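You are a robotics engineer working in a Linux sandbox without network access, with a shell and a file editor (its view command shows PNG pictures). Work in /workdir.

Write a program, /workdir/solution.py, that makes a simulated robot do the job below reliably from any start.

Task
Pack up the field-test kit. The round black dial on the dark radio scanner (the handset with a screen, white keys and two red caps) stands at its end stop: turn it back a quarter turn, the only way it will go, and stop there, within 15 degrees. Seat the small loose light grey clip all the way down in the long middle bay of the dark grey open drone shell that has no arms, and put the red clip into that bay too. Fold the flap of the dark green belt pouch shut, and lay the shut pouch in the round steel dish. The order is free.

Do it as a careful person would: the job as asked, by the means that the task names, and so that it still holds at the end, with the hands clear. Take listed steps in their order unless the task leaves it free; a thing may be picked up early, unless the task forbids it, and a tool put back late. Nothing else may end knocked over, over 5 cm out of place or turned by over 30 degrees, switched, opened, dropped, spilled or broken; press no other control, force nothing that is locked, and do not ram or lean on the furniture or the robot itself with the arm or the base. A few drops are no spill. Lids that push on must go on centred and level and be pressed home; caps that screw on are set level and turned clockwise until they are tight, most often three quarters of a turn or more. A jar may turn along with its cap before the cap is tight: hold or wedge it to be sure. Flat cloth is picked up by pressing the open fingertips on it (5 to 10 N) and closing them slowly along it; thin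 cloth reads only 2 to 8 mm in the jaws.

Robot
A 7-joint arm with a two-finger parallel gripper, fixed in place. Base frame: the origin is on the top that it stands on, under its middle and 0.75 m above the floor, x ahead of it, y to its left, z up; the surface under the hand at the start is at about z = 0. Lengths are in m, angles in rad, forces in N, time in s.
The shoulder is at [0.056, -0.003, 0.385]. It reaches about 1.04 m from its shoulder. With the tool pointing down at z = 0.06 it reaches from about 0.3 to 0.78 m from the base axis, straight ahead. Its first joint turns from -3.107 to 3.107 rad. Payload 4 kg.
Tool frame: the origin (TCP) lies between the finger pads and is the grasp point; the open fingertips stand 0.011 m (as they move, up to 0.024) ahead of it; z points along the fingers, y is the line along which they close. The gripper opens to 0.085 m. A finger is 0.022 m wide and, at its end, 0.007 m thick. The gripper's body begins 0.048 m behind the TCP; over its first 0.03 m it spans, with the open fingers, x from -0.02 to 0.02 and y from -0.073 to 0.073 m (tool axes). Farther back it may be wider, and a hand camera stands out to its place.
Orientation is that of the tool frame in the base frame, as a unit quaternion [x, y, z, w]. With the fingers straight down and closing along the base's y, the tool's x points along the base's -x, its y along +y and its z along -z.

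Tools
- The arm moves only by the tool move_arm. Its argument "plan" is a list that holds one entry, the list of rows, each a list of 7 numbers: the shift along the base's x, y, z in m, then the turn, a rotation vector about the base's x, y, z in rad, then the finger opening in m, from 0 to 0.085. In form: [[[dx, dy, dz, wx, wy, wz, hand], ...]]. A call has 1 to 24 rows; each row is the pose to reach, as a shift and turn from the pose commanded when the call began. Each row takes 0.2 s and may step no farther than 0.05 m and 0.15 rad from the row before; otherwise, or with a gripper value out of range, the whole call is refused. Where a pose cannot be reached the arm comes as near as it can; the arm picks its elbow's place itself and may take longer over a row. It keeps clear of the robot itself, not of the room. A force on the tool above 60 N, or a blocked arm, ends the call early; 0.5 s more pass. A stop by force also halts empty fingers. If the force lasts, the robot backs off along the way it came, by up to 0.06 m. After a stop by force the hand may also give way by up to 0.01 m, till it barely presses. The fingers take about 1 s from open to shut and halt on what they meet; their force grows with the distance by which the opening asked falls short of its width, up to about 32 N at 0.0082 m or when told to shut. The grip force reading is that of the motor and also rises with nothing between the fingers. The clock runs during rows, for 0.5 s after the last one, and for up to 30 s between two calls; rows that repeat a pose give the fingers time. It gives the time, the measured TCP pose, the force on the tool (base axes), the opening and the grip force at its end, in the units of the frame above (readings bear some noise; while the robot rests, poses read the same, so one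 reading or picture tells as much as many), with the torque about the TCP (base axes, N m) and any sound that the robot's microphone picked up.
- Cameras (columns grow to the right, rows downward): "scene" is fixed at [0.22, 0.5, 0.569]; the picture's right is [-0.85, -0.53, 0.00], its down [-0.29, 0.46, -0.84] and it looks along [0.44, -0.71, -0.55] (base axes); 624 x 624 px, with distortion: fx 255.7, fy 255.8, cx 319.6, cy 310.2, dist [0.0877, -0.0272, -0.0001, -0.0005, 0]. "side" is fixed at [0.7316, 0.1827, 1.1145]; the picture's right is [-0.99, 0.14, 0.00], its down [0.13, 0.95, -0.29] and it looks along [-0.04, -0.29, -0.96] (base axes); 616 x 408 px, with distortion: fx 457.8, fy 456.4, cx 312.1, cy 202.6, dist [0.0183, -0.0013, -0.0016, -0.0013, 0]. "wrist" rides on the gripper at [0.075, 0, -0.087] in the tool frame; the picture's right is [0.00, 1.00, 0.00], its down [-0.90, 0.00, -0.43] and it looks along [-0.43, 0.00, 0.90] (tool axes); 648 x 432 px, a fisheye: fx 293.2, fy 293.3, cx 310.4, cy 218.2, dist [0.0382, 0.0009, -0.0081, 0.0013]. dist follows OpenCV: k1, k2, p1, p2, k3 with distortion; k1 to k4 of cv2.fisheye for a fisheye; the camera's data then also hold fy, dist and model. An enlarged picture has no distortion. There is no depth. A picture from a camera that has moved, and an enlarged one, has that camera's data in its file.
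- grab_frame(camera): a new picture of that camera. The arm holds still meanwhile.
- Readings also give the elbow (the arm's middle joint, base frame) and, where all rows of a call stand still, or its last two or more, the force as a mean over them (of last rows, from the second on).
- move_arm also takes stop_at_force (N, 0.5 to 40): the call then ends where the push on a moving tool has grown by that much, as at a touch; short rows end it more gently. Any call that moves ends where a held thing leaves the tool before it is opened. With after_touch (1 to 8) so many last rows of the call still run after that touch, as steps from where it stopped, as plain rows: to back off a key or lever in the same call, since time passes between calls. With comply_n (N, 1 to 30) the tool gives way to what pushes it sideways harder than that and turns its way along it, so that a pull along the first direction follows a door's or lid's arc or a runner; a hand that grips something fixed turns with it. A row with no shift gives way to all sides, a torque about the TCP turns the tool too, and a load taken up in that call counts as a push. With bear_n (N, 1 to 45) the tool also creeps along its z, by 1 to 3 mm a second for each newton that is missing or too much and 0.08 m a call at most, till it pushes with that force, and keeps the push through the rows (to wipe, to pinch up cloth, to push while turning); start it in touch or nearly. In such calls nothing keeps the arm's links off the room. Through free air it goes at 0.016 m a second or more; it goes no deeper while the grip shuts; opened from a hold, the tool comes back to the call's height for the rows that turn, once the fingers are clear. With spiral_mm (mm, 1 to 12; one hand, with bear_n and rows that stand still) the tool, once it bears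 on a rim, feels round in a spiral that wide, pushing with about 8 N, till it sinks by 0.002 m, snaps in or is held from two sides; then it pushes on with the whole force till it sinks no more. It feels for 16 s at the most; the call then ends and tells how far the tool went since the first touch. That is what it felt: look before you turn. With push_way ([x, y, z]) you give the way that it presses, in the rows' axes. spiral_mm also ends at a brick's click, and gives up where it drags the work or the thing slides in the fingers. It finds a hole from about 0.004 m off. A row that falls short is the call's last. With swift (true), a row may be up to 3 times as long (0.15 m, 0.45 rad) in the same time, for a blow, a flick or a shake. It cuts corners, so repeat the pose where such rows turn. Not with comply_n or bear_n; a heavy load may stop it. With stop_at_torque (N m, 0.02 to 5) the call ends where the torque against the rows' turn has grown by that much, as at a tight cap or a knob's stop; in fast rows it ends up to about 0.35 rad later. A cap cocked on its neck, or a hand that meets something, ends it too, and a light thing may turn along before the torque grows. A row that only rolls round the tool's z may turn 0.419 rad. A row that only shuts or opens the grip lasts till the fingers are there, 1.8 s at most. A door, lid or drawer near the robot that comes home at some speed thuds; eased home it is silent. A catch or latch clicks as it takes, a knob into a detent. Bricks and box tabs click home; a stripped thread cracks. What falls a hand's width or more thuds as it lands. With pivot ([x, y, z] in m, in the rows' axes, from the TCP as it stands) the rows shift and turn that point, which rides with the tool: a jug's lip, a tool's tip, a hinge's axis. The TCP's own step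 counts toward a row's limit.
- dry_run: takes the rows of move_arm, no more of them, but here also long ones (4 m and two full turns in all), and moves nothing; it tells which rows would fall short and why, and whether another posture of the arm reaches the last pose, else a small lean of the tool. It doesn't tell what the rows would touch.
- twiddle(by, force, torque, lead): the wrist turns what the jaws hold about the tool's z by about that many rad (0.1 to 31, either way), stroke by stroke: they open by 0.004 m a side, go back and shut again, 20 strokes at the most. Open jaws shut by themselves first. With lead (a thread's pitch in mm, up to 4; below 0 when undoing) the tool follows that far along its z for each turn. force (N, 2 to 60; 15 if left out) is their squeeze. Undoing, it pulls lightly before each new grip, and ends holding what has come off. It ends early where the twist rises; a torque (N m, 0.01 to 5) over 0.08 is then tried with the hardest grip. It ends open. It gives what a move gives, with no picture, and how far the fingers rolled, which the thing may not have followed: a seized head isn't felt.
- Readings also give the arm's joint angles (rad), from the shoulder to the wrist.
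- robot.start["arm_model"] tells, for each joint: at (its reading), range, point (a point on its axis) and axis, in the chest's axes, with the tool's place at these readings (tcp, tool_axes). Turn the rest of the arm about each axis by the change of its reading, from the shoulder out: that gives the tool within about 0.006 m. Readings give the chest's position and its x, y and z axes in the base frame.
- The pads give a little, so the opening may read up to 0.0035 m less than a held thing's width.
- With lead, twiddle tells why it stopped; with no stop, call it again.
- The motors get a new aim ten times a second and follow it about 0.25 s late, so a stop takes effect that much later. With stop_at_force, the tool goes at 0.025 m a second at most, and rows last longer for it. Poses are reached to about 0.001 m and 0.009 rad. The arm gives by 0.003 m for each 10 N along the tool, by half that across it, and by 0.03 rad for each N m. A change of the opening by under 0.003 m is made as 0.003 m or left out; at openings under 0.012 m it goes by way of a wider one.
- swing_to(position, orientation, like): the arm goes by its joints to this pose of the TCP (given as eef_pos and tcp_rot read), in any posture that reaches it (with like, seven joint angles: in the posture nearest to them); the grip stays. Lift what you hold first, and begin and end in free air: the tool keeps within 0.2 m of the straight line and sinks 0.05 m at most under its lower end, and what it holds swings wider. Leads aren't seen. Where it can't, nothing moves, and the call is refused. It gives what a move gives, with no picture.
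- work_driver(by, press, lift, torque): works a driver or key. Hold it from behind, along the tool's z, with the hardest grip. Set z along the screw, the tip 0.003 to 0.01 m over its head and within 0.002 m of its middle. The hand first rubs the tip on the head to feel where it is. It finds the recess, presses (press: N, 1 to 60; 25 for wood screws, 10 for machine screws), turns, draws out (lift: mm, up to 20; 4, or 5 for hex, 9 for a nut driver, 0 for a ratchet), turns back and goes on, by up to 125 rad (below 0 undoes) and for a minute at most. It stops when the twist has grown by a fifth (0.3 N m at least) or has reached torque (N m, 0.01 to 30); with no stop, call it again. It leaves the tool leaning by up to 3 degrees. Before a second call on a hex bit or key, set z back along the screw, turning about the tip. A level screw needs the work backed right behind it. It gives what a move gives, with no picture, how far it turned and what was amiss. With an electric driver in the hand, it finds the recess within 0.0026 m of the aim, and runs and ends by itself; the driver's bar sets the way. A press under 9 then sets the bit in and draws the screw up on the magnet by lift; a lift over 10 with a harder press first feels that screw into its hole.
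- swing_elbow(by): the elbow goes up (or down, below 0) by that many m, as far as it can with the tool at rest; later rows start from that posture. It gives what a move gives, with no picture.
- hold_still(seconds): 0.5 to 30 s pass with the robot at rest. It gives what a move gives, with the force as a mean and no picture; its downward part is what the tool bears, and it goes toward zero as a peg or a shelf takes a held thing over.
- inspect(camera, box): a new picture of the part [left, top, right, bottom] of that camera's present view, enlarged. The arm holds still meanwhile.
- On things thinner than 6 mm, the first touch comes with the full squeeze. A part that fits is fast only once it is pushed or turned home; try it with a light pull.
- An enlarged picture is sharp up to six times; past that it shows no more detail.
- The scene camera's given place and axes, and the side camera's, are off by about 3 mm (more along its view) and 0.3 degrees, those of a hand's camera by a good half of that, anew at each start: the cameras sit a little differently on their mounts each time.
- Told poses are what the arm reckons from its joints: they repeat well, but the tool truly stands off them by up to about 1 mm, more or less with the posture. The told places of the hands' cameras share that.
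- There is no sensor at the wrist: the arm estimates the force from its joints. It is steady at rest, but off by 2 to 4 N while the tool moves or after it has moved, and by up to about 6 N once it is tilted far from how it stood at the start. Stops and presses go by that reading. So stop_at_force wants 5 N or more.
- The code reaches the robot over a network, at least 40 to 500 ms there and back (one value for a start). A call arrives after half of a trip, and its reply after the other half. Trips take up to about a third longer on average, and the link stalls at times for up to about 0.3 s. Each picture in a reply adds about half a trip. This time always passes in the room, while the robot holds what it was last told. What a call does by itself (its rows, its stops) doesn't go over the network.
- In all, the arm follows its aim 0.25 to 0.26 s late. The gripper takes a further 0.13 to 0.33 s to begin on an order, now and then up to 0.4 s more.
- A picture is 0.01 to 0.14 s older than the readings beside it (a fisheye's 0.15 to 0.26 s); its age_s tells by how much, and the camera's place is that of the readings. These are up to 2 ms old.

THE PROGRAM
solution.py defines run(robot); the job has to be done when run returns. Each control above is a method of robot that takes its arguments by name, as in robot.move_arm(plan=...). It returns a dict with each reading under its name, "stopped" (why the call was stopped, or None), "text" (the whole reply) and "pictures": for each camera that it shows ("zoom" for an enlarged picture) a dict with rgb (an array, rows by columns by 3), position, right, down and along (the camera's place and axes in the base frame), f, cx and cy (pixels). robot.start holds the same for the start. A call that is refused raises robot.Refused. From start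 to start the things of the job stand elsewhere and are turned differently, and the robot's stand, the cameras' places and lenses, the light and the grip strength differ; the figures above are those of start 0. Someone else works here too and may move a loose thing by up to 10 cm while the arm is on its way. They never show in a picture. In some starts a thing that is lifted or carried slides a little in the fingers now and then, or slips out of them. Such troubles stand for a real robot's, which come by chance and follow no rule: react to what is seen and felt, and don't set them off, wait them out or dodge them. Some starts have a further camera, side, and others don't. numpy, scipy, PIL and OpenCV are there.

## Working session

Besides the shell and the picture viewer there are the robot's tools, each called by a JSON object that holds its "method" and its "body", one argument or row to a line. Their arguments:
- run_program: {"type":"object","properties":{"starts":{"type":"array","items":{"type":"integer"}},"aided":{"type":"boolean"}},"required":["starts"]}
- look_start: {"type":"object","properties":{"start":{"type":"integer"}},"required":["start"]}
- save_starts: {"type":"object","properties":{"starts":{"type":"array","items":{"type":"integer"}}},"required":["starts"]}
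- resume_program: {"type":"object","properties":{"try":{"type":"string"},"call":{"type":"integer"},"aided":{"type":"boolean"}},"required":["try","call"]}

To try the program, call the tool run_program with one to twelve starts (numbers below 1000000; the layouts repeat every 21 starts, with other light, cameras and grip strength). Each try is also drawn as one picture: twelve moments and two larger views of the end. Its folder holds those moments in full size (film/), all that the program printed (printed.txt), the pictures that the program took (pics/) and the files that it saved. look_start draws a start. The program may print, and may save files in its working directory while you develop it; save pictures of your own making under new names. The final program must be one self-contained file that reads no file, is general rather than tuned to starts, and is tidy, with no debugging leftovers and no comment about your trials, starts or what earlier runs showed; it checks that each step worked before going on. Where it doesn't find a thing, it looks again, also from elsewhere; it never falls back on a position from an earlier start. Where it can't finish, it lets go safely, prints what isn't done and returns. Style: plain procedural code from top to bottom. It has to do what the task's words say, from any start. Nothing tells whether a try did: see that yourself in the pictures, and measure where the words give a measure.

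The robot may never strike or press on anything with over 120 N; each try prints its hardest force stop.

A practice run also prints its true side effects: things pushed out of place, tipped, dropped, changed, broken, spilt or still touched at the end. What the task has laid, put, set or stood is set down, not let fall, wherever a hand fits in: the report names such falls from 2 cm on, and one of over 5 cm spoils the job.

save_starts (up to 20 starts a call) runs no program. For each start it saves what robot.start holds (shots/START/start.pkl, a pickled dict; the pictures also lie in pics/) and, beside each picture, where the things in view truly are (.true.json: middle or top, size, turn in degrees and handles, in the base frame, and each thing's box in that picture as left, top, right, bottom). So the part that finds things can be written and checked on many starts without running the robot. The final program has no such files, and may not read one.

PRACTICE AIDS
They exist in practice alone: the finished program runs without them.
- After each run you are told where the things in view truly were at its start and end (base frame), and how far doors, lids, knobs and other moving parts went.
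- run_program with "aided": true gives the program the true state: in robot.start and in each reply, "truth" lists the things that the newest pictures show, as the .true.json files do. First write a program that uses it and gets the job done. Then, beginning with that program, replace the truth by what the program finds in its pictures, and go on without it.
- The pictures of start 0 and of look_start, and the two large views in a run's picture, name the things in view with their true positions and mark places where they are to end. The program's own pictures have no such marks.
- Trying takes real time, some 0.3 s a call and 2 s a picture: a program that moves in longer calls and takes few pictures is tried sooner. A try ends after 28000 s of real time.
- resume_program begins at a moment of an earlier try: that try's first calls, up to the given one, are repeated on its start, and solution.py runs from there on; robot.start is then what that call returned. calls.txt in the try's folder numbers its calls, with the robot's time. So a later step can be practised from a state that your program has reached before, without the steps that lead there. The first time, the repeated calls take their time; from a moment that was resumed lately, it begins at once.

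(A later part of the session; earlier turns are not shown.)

```bash
cd /workdir && cat build.sh && wc -l dev/*.py && cat dev/head.py dev/motion.py
```

```text
#!/bin/sh
cd /workdir/dev
cat head.py motion.py shapes.py match.py task.py > ../solution.py
[ "$1" = d ] && cat debug.py >> ../solution.py
python3 -m pyflakes ../solution.py 2>/dev/null; python3 -c "compile(open('../solution.py').read(),'s','exec')"
   52 dev/base.py
   83 dev/base2.py
   47 dev/collect.py
   16 dev/data.py
   38 dev/debug.py
   84 dev/e1.py
    1 dev/head.py
   43 dev/kin.py
   18 dev/lay.py
   14 dev/lib.py
  107 dev/match.py
   15 dev/mont.py
  177 dev/motion.py
   47 dev/ortho.py
   82 dev/shapes.py
   16 dev/summ.py
    9 dev/t.py
   12 dev/t1.py
   30 dev/t2.py
   18 dev/t3.py
   15 dev/t4.py
   11 dev/t5.py
  368 dev/task.py
   14 dev/tile.py
 1317 total
"""Packs up the field-test kit: pouch shut and in the dish, both clips in the bay, dial a quarter turn back."""
from types import SimpleNamespace

import cv2
import numpy as np
from scipy.spatial.transform import Rotation

MM = 0.001
DEG = np.pi / 180
SHOULDER = np.array([0.06, 0.0, 0.385])
UPPER_ARM, FOREARM, HAND = 0.4208, 0.3143, 0.3095
UPRIGHT = np.zeros(2)
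TRAVEL = 0.15

WIDE = 0.085
PAD_WIDTH = 22

arm = SimpleNamespace()
places = {}


# ---------------------------------------------------------------- geometry

def heading(angle):
    return np.array([np.cos(angle), np.sin(angle)])


def turn(angle):
    return np.array([[np.cos(angle), -np.sin(angle)], [np.sin(angle), np.cos(angle)]])


def nearest(angle, reference=0.0, period=2 * np.pi):
    """The angle, give or take whole periods, that lies nearest to the reference."""
    return reference + (angle - reference + period / 2) % period - period / 2


def bearing(point):
    return np.arctan2(point[1] - SHOULDER[1], point[0] - SHOULDER[0])


def tool_axes(yaw, lean=UPRIGHT):
    """Yaw is the heading of the camera's side of the hand; the fingers point toward lean."""
    tilt = Rotation.from_rotvec([lean[1], -lean[0], 0])
    return (tilt * Rotation.from_euler("z", yaw)).as_matrix() @ np.diag([1.0, -1.0, -1.0])


def tip_length(opening):
    """How far the fingertips stand ahead of the TCP."""
    return np.sqrt(0.0575 ** 2 - (opening / 2 - 0.0055) ** 2) - 0.033


def posture(position, axes):
    """Joint angles for a pose, with the elbow straight up and the wrist least twisted."""
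    wrist = position - axes[:, 2] * HAND - SHOULDER
    span = min(np.linalg.norm(wrist), UPPER_ARM + FOREARM - 0.002)
    swivel = np.arctan2(wrist[1], wrist[0])
    elbow = np.arccos((span ** 2 - UPPER_ARM ** 2 - FOREARM ** 2) / (2 * UPPER_ARM * FOREARM))
    lift = np.arctan2(np.hypot(*wrist[:2]), wrist[2]) - np.arctan2(
        FOREARM * np.sin(elbow), UPPER_ARM + FOREARM * np.cos(elbow))
    forearm = Rotation.from_euler("ZY", [swivel, lift + elbow])
    a, b, c = (forearm.inv() * Rotation.from_matrix(axes)).as_euler("ZYZ")
    wrists = [(nearest(-a), b, nearest(np.pi - c)), (nearest(np.pi - a), -b, nearest(-c))]
    return [swivel, lift, 0.0, elbow, *min(wrists, key=lambda w: abs(w[0]) + abs(w[2]))]


# ---------------------------------------------------------------- moving

def read(reply):
    arm.reply = reply
    arm.position = np.array(reply["eef_pos"])
    arm.axes = Rotation.from_quat(reply["tcp_rot"]).as_matrix()
    arm.width = reply["grip_width"]


def aim_where_it_stands():
    fingers = arm.axes[:, 2]
    across = np.hypot(*fingers[:2])
    lean = fingers[:2] / max(across, 1e-9) * np.arctan2(across, -fingers[2])
    side = Rotation.from_rotvec([-lean[1], lean[0], 0]).apply(arm.axes[:, 0])
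    arm.aim = (arm.position, nearest(np.arctan2(side[1], side[0]), bearing(arm.position)), lean)


def follow(poses, **options):
    """Runs through (position, yaw, lean) poses; tells whether the last one was reached."""
    for first in range(0, len(poses), 24):
        part = poses[first:first + 24]
        back = tool_axes(*arm.aim[1:]).T
        rows = [[*(position - arm.aim[0]), *Rotation.from_matrix(tool_axes(yaw, lean) @ back).as_rotvec(), arm.opening]
                for position, yaw, lean in part]
        read(arm.robot.move_arm(plan=[np.array(rows).tolist()], **options))
        if arm.reply["stopped"] or np.linalg.norm(arm.position - part[-1][0]) > 6 * MM:
            aim_where_it_stands()
            return False
        arm.aim = part[-1]
    return True


def move(position=None, yaw=None, lean=None, step=0.035, **options):
    """A straight move; what is left out stays as it is."""
    begin = arm.aim
    end = [old if new is None else np.asarray(new, float) for old, new in zip(begin, (position, yaw, lean))]
    angle = np.hypot(end[1] - begin[1], np.linalg.norm(end[2] - begin[2]))
    count = int(max(1, np.ceil(np.linalg.norm(end[0] - begin[0]) / step), np.ceil(angle / 0.14)))
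    poses = [tuple(a + (b - a) * k / count for a, b in zip(begin, end)) for k in range(1, count + 1)]
    return follow(poses, **options)


def rise(height=TRAVEL):
    if arm.aim[0][2] < height - MM:
        move([*arm.aim[0][:2], height], step=0.025)


def travel(position, yaw, lean=UPRIGHT):
    """Takes the empty hand up, over and down to a pose, with the elbow high."""
    rise()
    above = np.array([*position[:2], max(position[2], TRAVEL)])
    yaw, axes = nearest(yaw, bearing(above)), tool_axes(yaw, lean)
    try:
        read(arm.robot.swing_to(position=above.tolist(), orientation=Rotation.from_matrix(axes).as_quat().tolist(),
                                like=[float(angle) for angle in posture(above, axes)]))
    except arm.robot.Refused:
        move(above, yaw, lean)
    if np.linalg.norm(arm.position - above) > 6 * MM:
        aim_where_it_stands()
        return False
    arm.aim = (above, yaw, np.asarray(lean, float))
    return position[2] >= TRAVEL or move(position)


def set_fingers(opening):
    arm.opening = float(opening)
    read(arm.robot.move_arm(plan=[[[0, 0, 0, 0, 0, 0, arm.opening]]]))
    return arm.width


# ---------------------------------------------------------------- seeing

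def project(view, points):
    """Pixels of points of the base frame in a picture."""
    offset = np.asarray(points, float) - view["position"]
    x, y, z = offset @ view["right"], offset @ view["down"], offset @ view["along"]
    if view.get("model") == "fisheye":
        radius = np.hypot(x, y) + 1e-12
        angle = np.arctan2(radius, z)
        scale = angle * np.polyval([*view["dist"][3::-1], 1], angle ** 2) / radius
    else:
        scale = 1 / np.maximum(z, 1e-6)
    return np.stack([view["cx"] + view["f"] * x * scale, view["cy"] + view.get("fy", view["f"]) * y * scale], -1)


def hand_camera():
    """The hand camera's data for the pose that the arm has now."""
    start = arm.robot.start
    view = dict(start["pictures"]["wrist"])
    change = arm.axes @ Rotation.from_quat(start["tcp_rot"]).as_matrix().T
    view["position"] = arm.position + change @ (np.array(view["position"]) - start["eef_pos"])
    for axis in ("right", "down", "along"):
        view[axis] = change @ view[axis]
    return view


def enlarge(box):
    view = dict(arm.robot.inspect(camera="wrist", box=[int(side) for side in box])["pictures"]["zoom"])
    view["tool"] = arm.axes
    view["position"] = view["position"] + arm.axes @ arm.mount_error
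    return view


def picture(point, size):
    """An enlarged picture from the hand of a patch of that size round a point, or None if the point is out of view."""
    view = hand_camera()
    height, width = view["rgb"].shape[:2]
    column, row = project(view, point)
    half = size / 2 / np.linalg.norm(point - view["position"]) * view["f"]
    if not (0 < column < width and 0 < row < height):
        return None
    half = min(half, 0.8 * view["f"])
    return enlarge([max(0, column - half), max(0, row - half), min(width, column + half), min(height, row + half)])
```

```bash
cd /workdir && cat dev/shapes.py dev/match.py
```

```text
# ---------------------------------------------------------------- what the things look like
# A shape is a list of edge points: x, y, z (m), the heading of the edge's normal, and 1 where the
# normal is known to point to the lighter side, else 0. Outlines are given in mm.

def edge(corners, z, lighter=1, spacing=2.0):
    """Points along a line; lighter is 1 where its left side is the lighter one, -1 where its right, 0 for either."""
    points = []
    for a, b in zip(np.array(corners[:-1], float), np.array(corners[1:], float)):
        count = max(1, round(np.linalg.norm(b - a) / spacing))
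        normal = np.arctan2(*(b - a)[::-1]) + (-1 if lighter < 0 else 1) * np.pi / 2
        points += [[*(a + (b - a) * (k + 0.5) / count) * MM, z * MM, normal, abs(lighter)] for k in range(count)]
    return points


def loop(corners, z, lighter=1, spacing=2.0):
    return edge([*corners, corners[0]], z, lighter, spacing)


def circle(centre, radius, z, lighter=1, count=12):
    return [[*(centre + radius * heading(a)) * MM, z * MM, a + (lighter >= 0) * np.pi, abs(lighter)]
            for a in np.arange(count) * 2 * np.pi / count]


def stripe(corners, width, z, lighter=1, spacing=4.0):
    """Both edges of a light (1) or dark (-1) line."""
    return [[*((x, y) + width / 2 * MM * heading(outward)), height, outward + (lighter > 0) * np.pi, 1]
            for x, y, height, normal, _ in edge(corners, z, 1, spacing) for outward in (normal, normal + np.pi)]


def shape(name, points, cell, size, least, outline=(), colour=(0.3, 0.5, 0.2), turns=True):
    """cell: the grid of the search; size: the patch that a picture of it takes in; colour: the mix of R, G, B to look at."""
    return SimpleNamespace(name=name, points=np.array(points), cell=cell * MM, size=size * MM,
                           least=least, outline=outline, colour=np.float32(colour), turns=turns)


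BAY_WALLS = [(-39.2, 18.2), (48.0, 18.5), (44.6, -18.3), (-42.2, -18.5)]
SHELL_LEFT = [(-40.2, 20.6), (-38.3, 25.4), (-33.6, 32.7), (-27.4, 39.3), (-22.5, 42.7), (-18.1, 43.8),
    (-12.8, 42.5), (-6.7, 39.0), (-0.4, 34.7), (8.1, 31.0), (19.2, 27.8), (29.9, 26.2), (38.2, 26.0)]
SHELL_RIGHT = [(48.2, 26.8), (56.8, 27.9), (64.3, 26.8), (69.7, 23.5), (72.6, 17.2), (72.6, 7.5), (71.1, -5.9),
    (69.8, -19.1), (67.3, -25.5), (62.9, -29.7), (55.3, -31.3), (43.4, -29.9), (32.5, -27.9),
    (21.0, -27.7), (10.6, -29.0), (0.4, -32.8), (-8.4, -37.2), (-16.5, -42.6), (-22.8, -45.2),
    (-27.7, -44.5), (-34.0, -39.2), (-39.3, -31.3), (-43.3, -22.6)]
RIM = 32
SHELL = shape("drone shell",
              stripe(BAY_WALLS, 1.9, RIM) + stripe(SHELL_LEFT, 2.2, RIM, spacing=6) + stripe(SHELL_RIGHT, 2.2, RIM, spacing=6),
              cell=2, size=150, least=0.45, outline=SHELL_LEFT + SHELL_RIGHT)

GREY_OUTLINE = [(-11.5, 8.5), (-9.6, -8.6), (-1.8, -8.7), (-1.8, -4.4), (12.8, -4.3), (11.6, 8.4)]
GREY = shape("grey clip", loop(GREY_OUTLINE, 19), cell=1.2, size=70, least=0.62, outline=GREY_OUTLINE, colour=(-0.3, 0.3, 1.0))

RED_OUTLINE = [(-9.9, -7.8), (2.1, -12.7), (2.1, -2.2), (16.5, -1.7), (16.6, 6.8), (2, 7.1), (1.8, 14.2), (-3.9, 14),
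               (-4, 10.5), (-10.4, 10.8)]
RED = shape("red clip", loop(RED_OUTLINE, 21), cell=1.4, size=70, least=0.55, outline=RED_OUTLINE, colour=(0.8, 0.2, 0))

POUCH = shape("pouch",
              stripe([(-30, -14.7), (-12.3, 0), (-30, 14.7)], 1.0, 31, spacing=2.5)
              + circle((29, 0), 6, 31, 0, 10)
              + edge([(-40, 21.7), (48, 21.7)], 31, 0, 5) + edge([(-40, -21.7), (48, -21.7)], 31, 0, 5),
              cell=1.6, size=150, least=0.5, outline=[(-50, -24), (53, -24), (53, 24), (-50, 24)])

KEYS = [(-33, -17), (-42.3, -17), (-23.7, -17), (-33, -25.2), (-33, -8.8)]
DIAL_AXIS = (-30.3, 24.6)
SCANNER = shape("scanner",
                sum((circle(key, 3.1, 33, 1, 8) for key in KEYS), [])
                + loop([(-15.2, -32), (52, -32), (52, 21.2), (-15.2, 21.2)], 26, 0, 6)
                + circle(DIAL_AXIS, 7, 42, 1, 12),
                cell=1.8, size=150, least=0.5)

DIAL = shape("dial",
             circle((0, 0), 7.05, 42, 1, 36)
             + sum((stripe([7.4 * heading(a), 8.6 * heading(a)], 1.0, 42, spacing=0.4) for a in np.arange(-54, 55, 18) * DEG), []),
             cell=0.3, size=45, least=0.7)

DISH = shape("dish", circle((0, 0), 74.8, 42, 0, 60) + circle((0, 0), 63, 14, 0, 30), cell=2, size=210, least=0.45, turns=False)

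BAY_FLOOR, BLOCK_FACE, DISH_FLOOR = 2.7, -14.3, 14
HINGE, POUCH_MIDDLE = (51.5, 2), 2.5
GREY_WIDTH, RED_WIDTH, POUCH_WIDTH, DIAL_WIDTH = 17.3 * MM, 8.7 * MM, 44 * MM, 22 * MM
POUCH_LEAN, GREY_LEAN, GREY_PLACE = 52 * DEG, 22 * DEG, 20
CLIP_LIFT = 0.045
STROKE = 46 * DEG


def tone(view, colour, blur):
    """The logarithm of a mix of a picture's colours, smoothed by so many pixels."""
    mix = np.maximum(view["rgb"].astype(np.float32) @ colour, 0)
    return cv2.GaussianBlur(np.log(mix + 25), (0, 0), max(blur, 0.7))


def pixel_size(view, point):
    return np.linalg.norm(point - view["position"]) / view["f"]


def sample(image, view, points):
    """A picture's values where points of the base frame show; not a number outside the picture."""
    pixels = project(view, points).astype(np.float32)
    return cv2.remap(image, pixels[..., 0], pixels[..., 1], cv2.INTER_LINEAR, borderValue=np.nan)


def placed(thing, pose):
    """A shape's points and normals at a pose (x, y, z, yaw)."""
    points = np.c_[thing.points[:, :2] @ turn(pose[3]).T, thing.points[:, 2]] + pose[:3]
    return points, np.c_[heading(thing.points[:, 3] + pose[3]).T, np.zeros(len(points))]


def edge_offsets(thing, pose, view, image, reach):
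    """For each point of a shape: how far along its normal the best edge lies, and how clear that edge is (0 to 1)."""
    points, normals = placed(thing, pose)
    step = max(pixel_size(view, points.mean(0)) / 2, reach / 12)
    steps = np.arange(-np.ceil(reach / step) - 2, np.ceil(reach / step) + 3) * step
    profile = sample(image, view, points[:, None] + steps[:, None] * normals[:, None])
    slope = np.nan_to_num(profile[:, 2:] - profile[:, :-2])
    slope = np.where(thing.points[:, 4:] > 0, slope, np.abs(slope))
    before, middle, after = slope[:, :-2], slope[:, 1:-1], slope[:, 2:]
    peaks = np.where((middle > before) & (middle >= after) & (middle > 0), middle, 0)
    best = np.arange(len(points)), np.argmax(peaks * np.exp(-(steps[2:-2] / reach) ** 2), axis=1)
    between = (after[best] - before[best]) / np.maximum(4 * middle[best] - 2 * (before[best] + after[best]), 1e-6)
    contrast = peaks[best] / (2 * step) * pixel_size(view, points.mean(0))
    return steps[2:-2][best[1]] + np.clip(between, -0.5, 0.5) * step, contrast ** 2 / (contrast ** 2 + 0.015 ** 2)


def fit(thing, pose, views, free_height=False, free_mount=False):
    """Draws a shape onto the edges in the pictures. Gives its pose, the share of it that is seen there, and the mount's error."""
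    pose, mount = np.array(pose, float), np.zeros(3)
    middle = placed(thing, pose)[0].mean(0)
    grain = max(max(pixel_size(view, middle) for view in views), 0.35 * MM)
    images = [tone(view, thing.colour, 0.3 * MM / pixel_size(view, middle)) for view in views]
    free = np.array([True, True, free_height, thing.turns] + [free_mount] * 3)
    for reach in np.geomspace(max(1.5 * thing.cell, 4 * MM * free_mount), 2 * grain, 6):
        points, normals = placed(thing, pose)
        terms, offsets, weights = [], [], []
        for view, image in zip(views, images):
            view = {**view, "position": view["position"] + view["tool"] @ mount}
            rays = points - view["position"]
            shift = np.c_[normals[:, :2], -np.sum(normals * rays, 1) / rays[:, 2]]
            terms.append(np.c_[shift, np.cross(points - pose[:3], normals)[:, 2], -shift @ view["tool"]])
            offset, weight = edge_offsets(thing, pose, view, image, reach)
            offsets.append(offset)
            weights.append(weight)
        terms, offsets, weights = np.vstack(terms)[:, free], np.hstack(offsets), np.hstack(weights)
        change, misses = np.zeros(7), offsets
        for _ in range(5):
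            weighted = terms.T * weights / (1 + (misses / (0.4 * reach)) ** 2)
            change[free] = np.linalg.solve(weighted @ terms + 1e-6 * np.eye(free.sum()), weighted @ offsets)
            misses = offsets - terms @ change[free]
        pose, mount = pose + change[:4], mount + change[4:]
    return pose, np.mean(weights * np.exp(-(misses / (1.2 * grain)) ** 4)), mount


def candidates(thing, views, centre, radius, count, floor=0.0):
    """The poses within a square at which the edges in the pictures best agree with a shape."""
    extent = np.hypot(*thing.points[:, :2].T).max()
    margin, inner = int(extent / thing.cell) + 2, 2 * int(radius / thing.cell) + 1
    fine = 2 if thing.cell > 0.6 * MM else 1
    side = inner + 2 * margin
    ticks = (np.arange(side * fine) - (side * fine - 1) / 2) * thing.cell / fine
    ground = np.stack(np.meshgrid(centre[0] + ticks, centre[1] + ticks), -1)
    directions = np.arange(16) * np.pi / 8
    answers = {}
    for level in np.unique(thing.points[:, 2]):
        plane = np.dstack([ground, np.full(ground.shape[:2], level + floor)])
        slope, room = np.zeros(ground.shape[:2], np.complex64), np.zeros(ground.shape[:2])
        for view in views:
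            scale = view["f"] * abs(view["along"][2]) / abs(view["position"][2] - level)
            image = sample(tone(view, thing.colour, 0.5 * thing.cell / fine * scale), view, plane)
            inside = cv2.distanceTransform(np.isfinite(image).astype(np.uint8), cv2.DIST_L1, 3) - 2
            gradient = (cv2.Sobel(image, -1, 1, 0) + 1j * cv2.Sobel(image, -1, 0, 1)) / 8
            slope, room = np.where(inside > room, gradient, slope), np.maximum(inside, room)
        strength = np.abs(slope) ** 2 / (np.abs(slope) ** 2 + 0.03 ** 2)
        for k, direction in enumerate(directions):
            answer = np.float32(strength * np.maximum(np.cos(np.angle(slope) - direction), 0) ** 4)
            answers[level, k, 1] = answer.reshape(side, fine, side, fine).max((1, 3))
        for k in range(16):
            answers[level, k, 0] = np.maximum(answers[level, k, 1], answers[level, (k + 8) % 16, 1])
    best, best_yaw = np.full((inner, inner), -1, np.float32), np.zeros((inner, inner))
    for yaw in np.arange(0, 2 * np.pi, 1.3 * thing.cell / extent) if thing.turns else [0.0]:
        total = np.zeros_like(best)
        cells = np.rint(thing.points[:, :2] @ turn(yaw).T / thing.cell).astype(int) + margin
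        for (column, row), (_, _, level, normal, signed) in zip(cells, thing.points):
            total += answers[level, round((normal + yaw) / (np.pi / 8)) % 16, signed][row:row + inner, column:column + inner]
        best_yaw[total > best] = yaw
        best = np.maximum(best, total)
    poses = []
    for _ in range(count):
        row, column = np.unravel_index(np.argmax(best), best.shape)
        poses.append([*(centre[:2] + (np.array([column, row]) - inner // 2) * thing.cell), floor, best_yaw[row, column]])
        cv2.circle(best, (int(column), int(row)), max(2, int(0.3 * extent / thing.cell)), -1, -1)
    return poses
```

```bash
cd /workdir && cat dev/task.py dev/debug.py
```

```text
# ---------------------------------------------------------------- finding the things

def spot(thing, place, radius, least=None):
    """Looks from where the hand is for a thing within a radius of a place. Notes its pose and gives it, or None."""
    view = picture(np.add(place[:3], [0, 0, thing.points[:, 2].mean()]), thing.size + 2 * max(0, radius - 0.015))
    if view is None:
        return None
    fits = [fit(thing, pose, [view]) for pose in candidates(thing, [view], place, radius, 3, place[2])]
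    pose, share, _ = max(fits, key=lambda result: result[1])
    if share < (least or thing.least):
        return None
    places[thing.name], arm.view = pose, view
    return pose


def survey(things):
    """Searches the desk from high up, turning to new parts of it until all these things are found."""
    first = bearing(places[SHELL.name]) if SHELL.name in places else -10 * DEG
    missing = list(things)
    for direction in (first, -55 * DEG, -30 * DEG, 15 * DEG):
        outward = heading(direction)
        travel([*(SHOULDER[:2] + 0.40 * outward), 0.48], direction, 33 * DEG * outward)
        tiles = [enlarge([left, top, left + 160, top + 160]) for top in (0, 140) for left in (90, 235, 380)]
        for thing in list(missing):
            guesses = candidates(thing, tiles, SHOULDER[:2] + 0.72 * outward, 0.42, 3)
            if any(spot(thing, guess, 0.008) is not None for guess in guesses):
                missing.remove(thing)
        if not missing:
            break
    return not missing


def look_over(place, aside=0.0):
    """Brings the camera over a place; far out, the hand leans to get there."""
    direction = bearing(place)
    distance = min(np.linalg.norm(place[:2] - SHOULDER[:2]) - 0.03, 0.84)
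    position = SHOULDER[:2] + turn(direction) @ [distance, aside]
    travel([*position, TRAVEL], direction, np.clip((distance - 0.58) / 0.26, 0, 1) * 35 * DEG * heading(direction))


def find(thing):
    """Looks for a thing where it was last seen, then round about and from other sides, then all over the desk."""
    for searched in (False, True):
        if thing.name in places:
            place = places[thing.name]
            for aside in (0.0, 0.05, -0.05):
                look_over(place, aside)
                if spot(thing, place, 0.015) is not None:
                    return places[thing.name]
                if spot(thing, [*place[:2], 0], 0.12) is not None:
                    look_over(places[thing.name])
                    spot(thing, places[thing.name], 0.015)
                    return places[thing.name]
        if searched or not survey([thing]):
            return None


def measure_camera_mount():
    """Seen from three sides the shell has to stand at one place: that tells how far the camera is off."""
    for _ in range(3):
        shell = find(SHELL)
        if shell is None:
            return
        views = []
        for side in (0, -100 * DEG, 100 * DEG):
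            travel([*shell[:2], TRAVEL], bearing(shell) + side)
            views.append(picture(shell[:3] + [0, 0, RIM * MM], SHELL.size))
        pose, share, error = fit(SHELL, shell, views, free_mount=True)
        if share > 0.7:
            places[SHELL.name], arm.mount_error = pose, arm.mount_error + error
            return


def point_on(pose, x, y, z=0.0):
    """A point given in mm in the frame of a thing."""
    return np.array([*(pose[:2] + turn(pose[3]) @ [x * MM, y * MM]), pose[2] + z * MM])


def seen_from(pose, point):
    """Where a point lies in the frame of a thing, in mm."""
    return (point[:2] - pose[:2]) @ turn(pose[3]) / MM


def room_for(points, others):
    """How near (m) any of these points of the desk comes to the other things."""
    hulls = [cv2.convexHull(np.float32([point_on(places[other.name], *corner)[:2] for corner in other.outline]))
             for other in others if other.name in places]
    return min([-cv2.pointPolygonTest(hull, (point[0], point[1]), True) for hull in hulls for point in points], default=1.0)


def feel_down(position, force=6, step=0.004):
    """Goes gently to a position and stops at a touch. Gives how far short of it the hand ended."""
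    move(position, step=step, stop_at_force=force)
    return np.linalg.norm(arm.position - position)


# ---------------------------------------------------------------- the pouch

def flap_is_shut(pouch):
    """In the newest picture: the shut flap hides the end of the lettering and leaves its beginning."""
    image = tone(arm.view, POUCH.colour, 0.7)
    contrast = [np.nanstd(sample(image, arm.view, np.array([[point_on(pouch, x, y, 31) for x in np.linspace(left, left + 8, 30)]
                                                            for y in np.linspace(-13.5, -9, 12)])))
                for left in (-19, 0)]
    return contrast[1] < 0.4 * contrast[0]


def fold_flap(pouch):
    """Pushes the flap round its hinge with the shut fingers, and presses it home."""
    def pusher(angle, clearance=0.0):
        x, z = turn(angle) @ [36 + clearance, 42.5] + HINGE
        return point_on(pouch, x + PAD_WIDTH / 2, 0, z + tip_length(0) / MM)

    yaw = nearest(pouch[3] + np.pi, bearing(pouch))
    if abs(yaw - bearing(pouch)) > 135 * DEG:
        yaw = nearest(pouch[3], bearing(pouch))
    rise()
    set_fingers(0)
    travel(pusher(0, 9) + [0, 0, 0.04], yaw)
    pouch = spot(POUCH, pouch, 0.015, least=0.4)
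    if pouch is not None:
        move(pusher(0, 9) + [0, 0, 0.03], nearest(pouch[3], arm.aim[1], np.pi))
        if feel_down(pusher(0, 9), force=8) < 3 * MM:
            follow([(pusher(angle), arm.aim[1], UPRIGHT) for angle in np.arange(0, 91, 5) * DEG])
            feel_down(arm.aim[0] - [0, 0, 0.008], step=0.002)
    rise()
    set_fingers(WIDE)


def shut_pouch():
    for _ in range(4):
        pouch = find(POUCH)
        if pouch is None:
            return False
        if flap_is_shut(pouch):
            return True
        fold_flap(pouch)
    return False


def pouch_grip(pouch, direction, along):
    """The hand's pose for a grip on the pouch's sides, leaning along it, with the fingertips so far (mm) past its middle."""
    lean = POUCH_LEAN * heading(direction)
    tips = point_on(pouch, POUCH_MIDDLE, 0, 23) + [*(along * MM * heading(direction)), 0]
    return tips - tool_axes(direction, lean)[:, 2] * tip_length(POUCH_WIDTH), direction, lean


def room_at_pouch(pouch, direction, along):
    frame = np.array([*point_on(pouch, POUCH_MIDDLE, 0), direction])
    fingers = [point_on(frame, along + x, y) for x in range(-35, 10, 5) for y in (-42, -29, 29, 42)]
    return room_for(fingers, (SHELL, GREY, RED))


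def carry_pouch(pouch, direction, along):
    """Picks the pouch up and lays it in the dish."""
    position, direction, lean = pouch_grip(pouch, direction, along)
    rise()
    set_fingers(0.058)
    travel(position + [0, 0, 0.065], direction, lean)
    pouch = spot(POUCH, pouch, 0.015, least=0.4)
    if pouch is None:
        return
    position, direction, lean = pouch_grip(pouch, nearest(pouch[3], arm.aim[1], np.pi), along)
    move(position + [0, 0, 0.03], direction, lean)
    if feel_down(position, force=8) > 4 * MM or abs(set_fingers(0) - POUCH_WIDTH) > 6 * MM:
        set_fingers(0.058)
        return
    lift = np.array([0, 0, 0.055])
    held = move(position + lift, step=0.01)
    for _ in range(3):
        dish = places[DISH.name]
        direction = bearing(dish)
        goal = np.array([*(dish[:2] - POUCH_MIDDLE * MM * heading(direction + pouch[3] - arm.aim[1])), 0, direction + pouch[3] - arm.aim[1]])
        position, direction, lean = pouch_grip(goal, direction, along)
        held = held and move(position + lift, direction, lean, step=0.02)
        pouch = goal
        if not held or spot(DISH, dish, 0.12, least=0.3) is None or np.linalg.norm(places[DISH.name] - dish) < 2 * MM:
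            break
    if held:
        move(position + [0, 0, DISH_FLOOR * MM + 0.012], step=0.01, stop_at_force=6)
        feel_down(position + [0, 0, DISH_FLOOR * MM - 0.004], force=5, step=0.002)
        places[POUCH.name] = goal + [0, 0, DISH_FLOOR * MM, 0]
    else:
        places[POUCH.name] = np.array([*arm.position[:2], 0, 0])
    set_fingers(0.056)
    move(arm.aim[0] + [*(-0.02 * heading(arm.aim[1])), 0.06], step=0.015)


def stow_pouch(insist):
    for _ in range(4):
        if not shut_pouch():
            return False
        pouch = places[POUCH.name]
        if DISH.name in places and np.linalg.norm(pouch[:2] - places[DISH.name][:2]) < 0.025:
            return True
        if find(DISH) is None:
            return False
        direction = nearest(pouch[3], bearing(pouch), np.pi)
        along = max((-15, -20, -10, -25, -5), key=lambda a: min(room_at_pouch(pouch, direction, a), 5 * MM))
        if room_at_pouch(pouch, direction, along) < 3 * MM and not insist:
            return False
        carry_pouch(pouch, direction, along)
        rise()
        set_fingers(WIDE)
    return False


# ---------------------------------------------------------------- the clips

def pick_clip(clip, grip, opening, width, goal_yaw):
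    """Takes a clip at a point of it (mm), closing along its y, with the hand turned so that it can bring the clip
    to that yaw in the bay. Gives the hand's yaw for that, or None if the grip failed."""
    pose, shell = places[clip.name], places[SHELL.name]
    flip = min((0, np.pi), key=lambda f: max(abs(nearest(pose[3] + f - bearing(pose))), abs(nearest(goal_yaw + f - bearing(shell)))))
    ahead = np.array([0, 0, tip_length(width)])
    travel(point_on(pose, *grip) + ahead + [0, 0, 0.05], pose[3] + flip)
    pose = spot(clip, pose, 0.015)
    if pose is None:
        return None
    position = point_on(pose, *grip) + ahead
    set_fingers(opening)
    move(position + [0, 0, 0.028], nearest(pose[3] + flip, arm.aim[1]))
    if feel_down(position, force=8) > 3 * MM or abs(set_fingers(0) - width) > 2.5 * MM:
        set_fingers(opening)
        return None
    if not move(position + [0, 0, CLIP_LIFT], step=0.01):
        return None
    return flip


def hover_over_bay(grasp_at):
    """Carries the held clip over its place in the bay, and makes sure that the shell is still there."""
    for _ in range(4):
        shell = places[SHELL.name]
        position, yaw, lean = grasp_at(shell)
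        if not move(position + [0, 0, CLIP_LIFT - BAY_FLOOR * MM], nearest(yaw, bearing(shell)), lean, step=0.015):
            return False
        if spot(SHELL, shell, 0.015, least=0.3) is None and spot(SHELL, shell, 0.12, least=0.3) is None:
            return False
        if np.linalg.norm(places[SHELL.name][:2] - shell[:2]) < 4 * MM:
            position, yaw, lean = grasp_at(places[SHELL.name])
            return move(position + [0, 0, CLIP_LIFT - BAY_FLOOR * MM - 0.005], nearest(yaw, arm.aim[1]), lean)
    return False


def in_bay(pose):
    x, y = seen_from(places[SHELL.name], pose)
    return -40 < x < 45 and abs(y) < 13


def seat_grey():
    """The clip is set down tipped away from the bay's end wall: so the fingers fit in and room is left for the red one."""
    def grasp_at(shell):
        up = np.array([-np.sin(GREY_LEAN), np.cos(GREY_LEAN)])
        x, z = turn(GREY_LEAN) @ [8.6, 10] + up * tip_length(GREY_WIDTH) / MM + [GREY_PLACE, BAY_FLOOR]
        return point_on(shell, x, -0.5, z), shell[3] + np.pi / 2 + flip, GREY_LEAN * heading(shell[3])

    for _ in range(4):
        grey = find(GREY)
        if grey is None:
            return False
        if in_bay(grey):
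            return True
        flip = pick_clip(GREY, (0, 0, 10), 0.026, GREY_WIDTH, places[SHELL.name][3] + np.pi / 2)
        if flip is not None and hover_over_bay(grasp_at):
            shell = places[SHELL.name]
            feel_down(grasp_at(shell)[0] - [0, 0, 0.003], force=5, step=0.003)
            set_fingers(0.0205)
            move(arm.aim[0] - 0.04 * tool_axes(*arm.aim[1:])[:, 2], step=0.005)
            places[GREY.name] = np.array([*point_on(shell, GREY_PLACE + 8.6, -0.5, BAY_FLOOR), shell[3] + np.pi / 2])
        rise()
        set_fingers(WIDE)
    return False


def put_red():
    def grasp_at(shell):
        x = (BLOCK_FACE + GREY_PLACE) / 2 - 3.1 + 14.5
        return point_on(shell, x, 1.5, RIM - 2.5 + tip_length(RED_WIDTH) / MM - 12.8), shell[3] + flip, UPRIGHT

    for _ in range(4):
        red = find(RED)
        if red is None:
            return False
        if in_bay(red):
            return True
        flip = pick_clip(RED, (14.5, 2.5, 14), 0.02, RED_WIDTH, places[SHELL.name][3])
        if flip is not None and hover_over_bay(grasp_at):
            shell = places[SHELL.name]
            feel_down(grasp_at(shell)[0] + [0, 0, 0.0128], force=5, step=0.003)
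            set_fingers(0.013)
            move(arm.aim[0] + [0, 0, 0.03], step=0.008)
            places[RED.name] = np.array([*point_on(shell, 0, 0, BAY_FLOOR), shell[3]])
        rise()
        set_fingers(WIDE)
    return False


# ---------------------------------------------------------------- the dial

def dial_grip(dial, direction, tilt):
    """The hand's pose with the pads on the dial's sides, their lowest corner just over the scanner's top."""
    lean = tilt * heading(direction)
    axes = tool_axes(direction, lean)
    crossing = np.array([*dial[:2], (29.5 + 5 * np.sin(tilt)) * MM])
    return crossing + axes[:, 0] * (PAD_WIDTH / 2 - 5) * MM - axes[:, 2] * tip_length(DIAL_WIDTH), direction, lean


def least_tilt(dial):
    """The least lean of the hand with which the arm reaches the dial all through a stroke."""
    for tilt in np.arange(10, 61, 2) * DEG:
        position, direction, lean = dial_grip(dial, bearing(dial) + STROKE / 2, tilt)
        if np.linalg.norm(position - tool_axes(direction, lean)[:, 2] * HAND - SHOULDER) < 0.70:
            break
    return tilt


def stroke_dial(dial, angle):
    """Turns the dial anticlockwise by an angle, swinging the hand round the dial's axis."""
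    tilt, first = least_tilt(dial), bearing(dial) - angle / 2
    position, direction, lean = dial_grip(dial, first, tilt)
    set_fingers(0.032)
    travel(position + [0, 0, 0.035], direction, lean)
    dial = spot(DIAL, dial, 0.006)
    if dial is not None:
        position = dial_grip(dial, first, tilt)[0]
        move(position + [0, 0, 0.02])
        if feel_down(position, force=8) < 3 * MM and abs(set_fingers(0.016) - DIAL_WIDTH) < 3 * MM:
            follow([dial_grip(dial, first + angle * k / 16, tilt) for k in [*range(1, 17), 16]])
        set_fingers(0.032)
    move(arm.aim[0] + [0, 0, 0.03], step=0.01)
    rise()
    set_fingers(WIDE)


def turn_dial():
    for _ in range(7):
        scanner = find(SCANNER)
        if scanner is None:
            return False
        dial = spot(DIAL, point_on(scanner, *DIAL_AXIS), 0.006)
        if dial is None:
            continue
        if arm.dial_goal is None:
            arm.dial_goal = dial[3] - scanner[3] + np.pi / 2
        left = nearest(arm.dial_goal - (dial[3] - scanner[3]))
        if abs(left) < 7 * DEG:
            return True
        stroke_dial(dial, np.clip(left, -STROKE, STROKE))
    return False


# ---------------------------------------------------------------- the job

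def run(robot):
    arm.robot, arm.opening, arm.mount_error, arm.dial_goal = robot, WIDE, np.zeros(3), None
    places.clear()
    read(robot.start)
    aim_where_it_stands()
    survey([SHELL, POUCH, GREY, RED, SCANNER, DISH])
    measure_camera_mount()
    for insist in (False, True):
        done = {"the shut pouch in the dish": stow_pouch(insist), "the grey clip in the bay": seat_grey(),
                "the red clip in the bay": put_red(), "the dial": turn_dial()}
    rise(0.2)
    print("Not done: " + ", ".join(step for step in done if not done[step]) if not all(done.values()) else "All done.")


import time as _t
_log=open('log.txt','w'); _T={}; _n=[0]
def _p(*a): print(f"[{_n[0]} {arm.reply['clock']:.0f}]",*a,file=_log,flush=True)
def _r(a,k=1): return np.round(np.array(a,float)*k,1).tolist()
_names={'drone shell':'spare shell bay','grey clip':'grey printed clip','red clip':'red printed clip','pouch':'nylon belt pouch','scanner':'radio scanner','dial':'scanner tuning dial','dish':'steel parts dish'}
def _wrap(name,after):
    f=globals()[name]
    def g(*a,**k):
        r=f(*a,**k); after(r,*a,**k); return r
    globals()[name]=g
_shares=[]
_wrap('fit',lambda r,*a,**k:(_shares.append(round(r[1],2)), k and _p('fit',k,round(r[1],2),_r(r[0][:3],1e3),_r(r[2],1e3))))
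def _spot(r,thing,place,radius,*a,**k):
    t=_T.get(_names.get(thing.name)); s=''
    if t: s=f"truth {_r(t.get('centre',t.get('top')),1e3)} y{t.get('yaw','')} t{t.get('tilt','')} {t.get('now','')}"
    _p('spot',thing.name,radius,_shares[-6:],None if r is None else (_r(r[:3],1e3),round(np.degrees(nearest(r[3])),1)),s); _shares.clear()
_wrap('spot',_spot)
def _st(): return f"p{_r(arm.position,1e3)} J{np.round(arm.reply['joint angles'],1).tolist()} elb{np.round(arm.reply['elbow'],2).tolist()} w{arm.width*1e3:.1f}"
_wrap('follow',lambda r,poses,**k:_p(' follow',r,_st(),'err',_r(arm.position-poses[-1][0],1e3),'F',arm.reply['contact_force'],(arm.reply['stopped'] or '')[:90],arm.reply.get('sound','')))
_wrap('set_fingers',lambda r,w:_p(' fingers',w,round(r*1e3,1),arm.reply['gripper_force'],arm.reply['contact_force']))
_wrap('flap_is_shut',lambda r,*a:_p('flap shut',r,_T.get('pouch flap',{}).get('now')))
_run=run
def run(robot):
    class W:
        Refused=robot.Refused; start=robot.start
        def __getattr__(s,n):
            def f(**k):
                try: r=getattr(robot,n)(**k)
                except robot.Refused as e: _p('REFUSED',n,e); raise
                _n[0]+=1
                for t in r.get('truth',[]): _T[t['name']]=t
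                if n=='swing_to': _p(' swing',_r(r['eef_pos'],1e3),np.round(r['joint angles'],1).tolist(),r['stopped'] or '')
                if 'sound' in r.get('text','') or 'heard' in r.get('text',''): _p('TEXT',[l for l in r['text'].split('\n') if 'sound' in l or 'heard' in l])
                return r
            return f
    _run(W())
```

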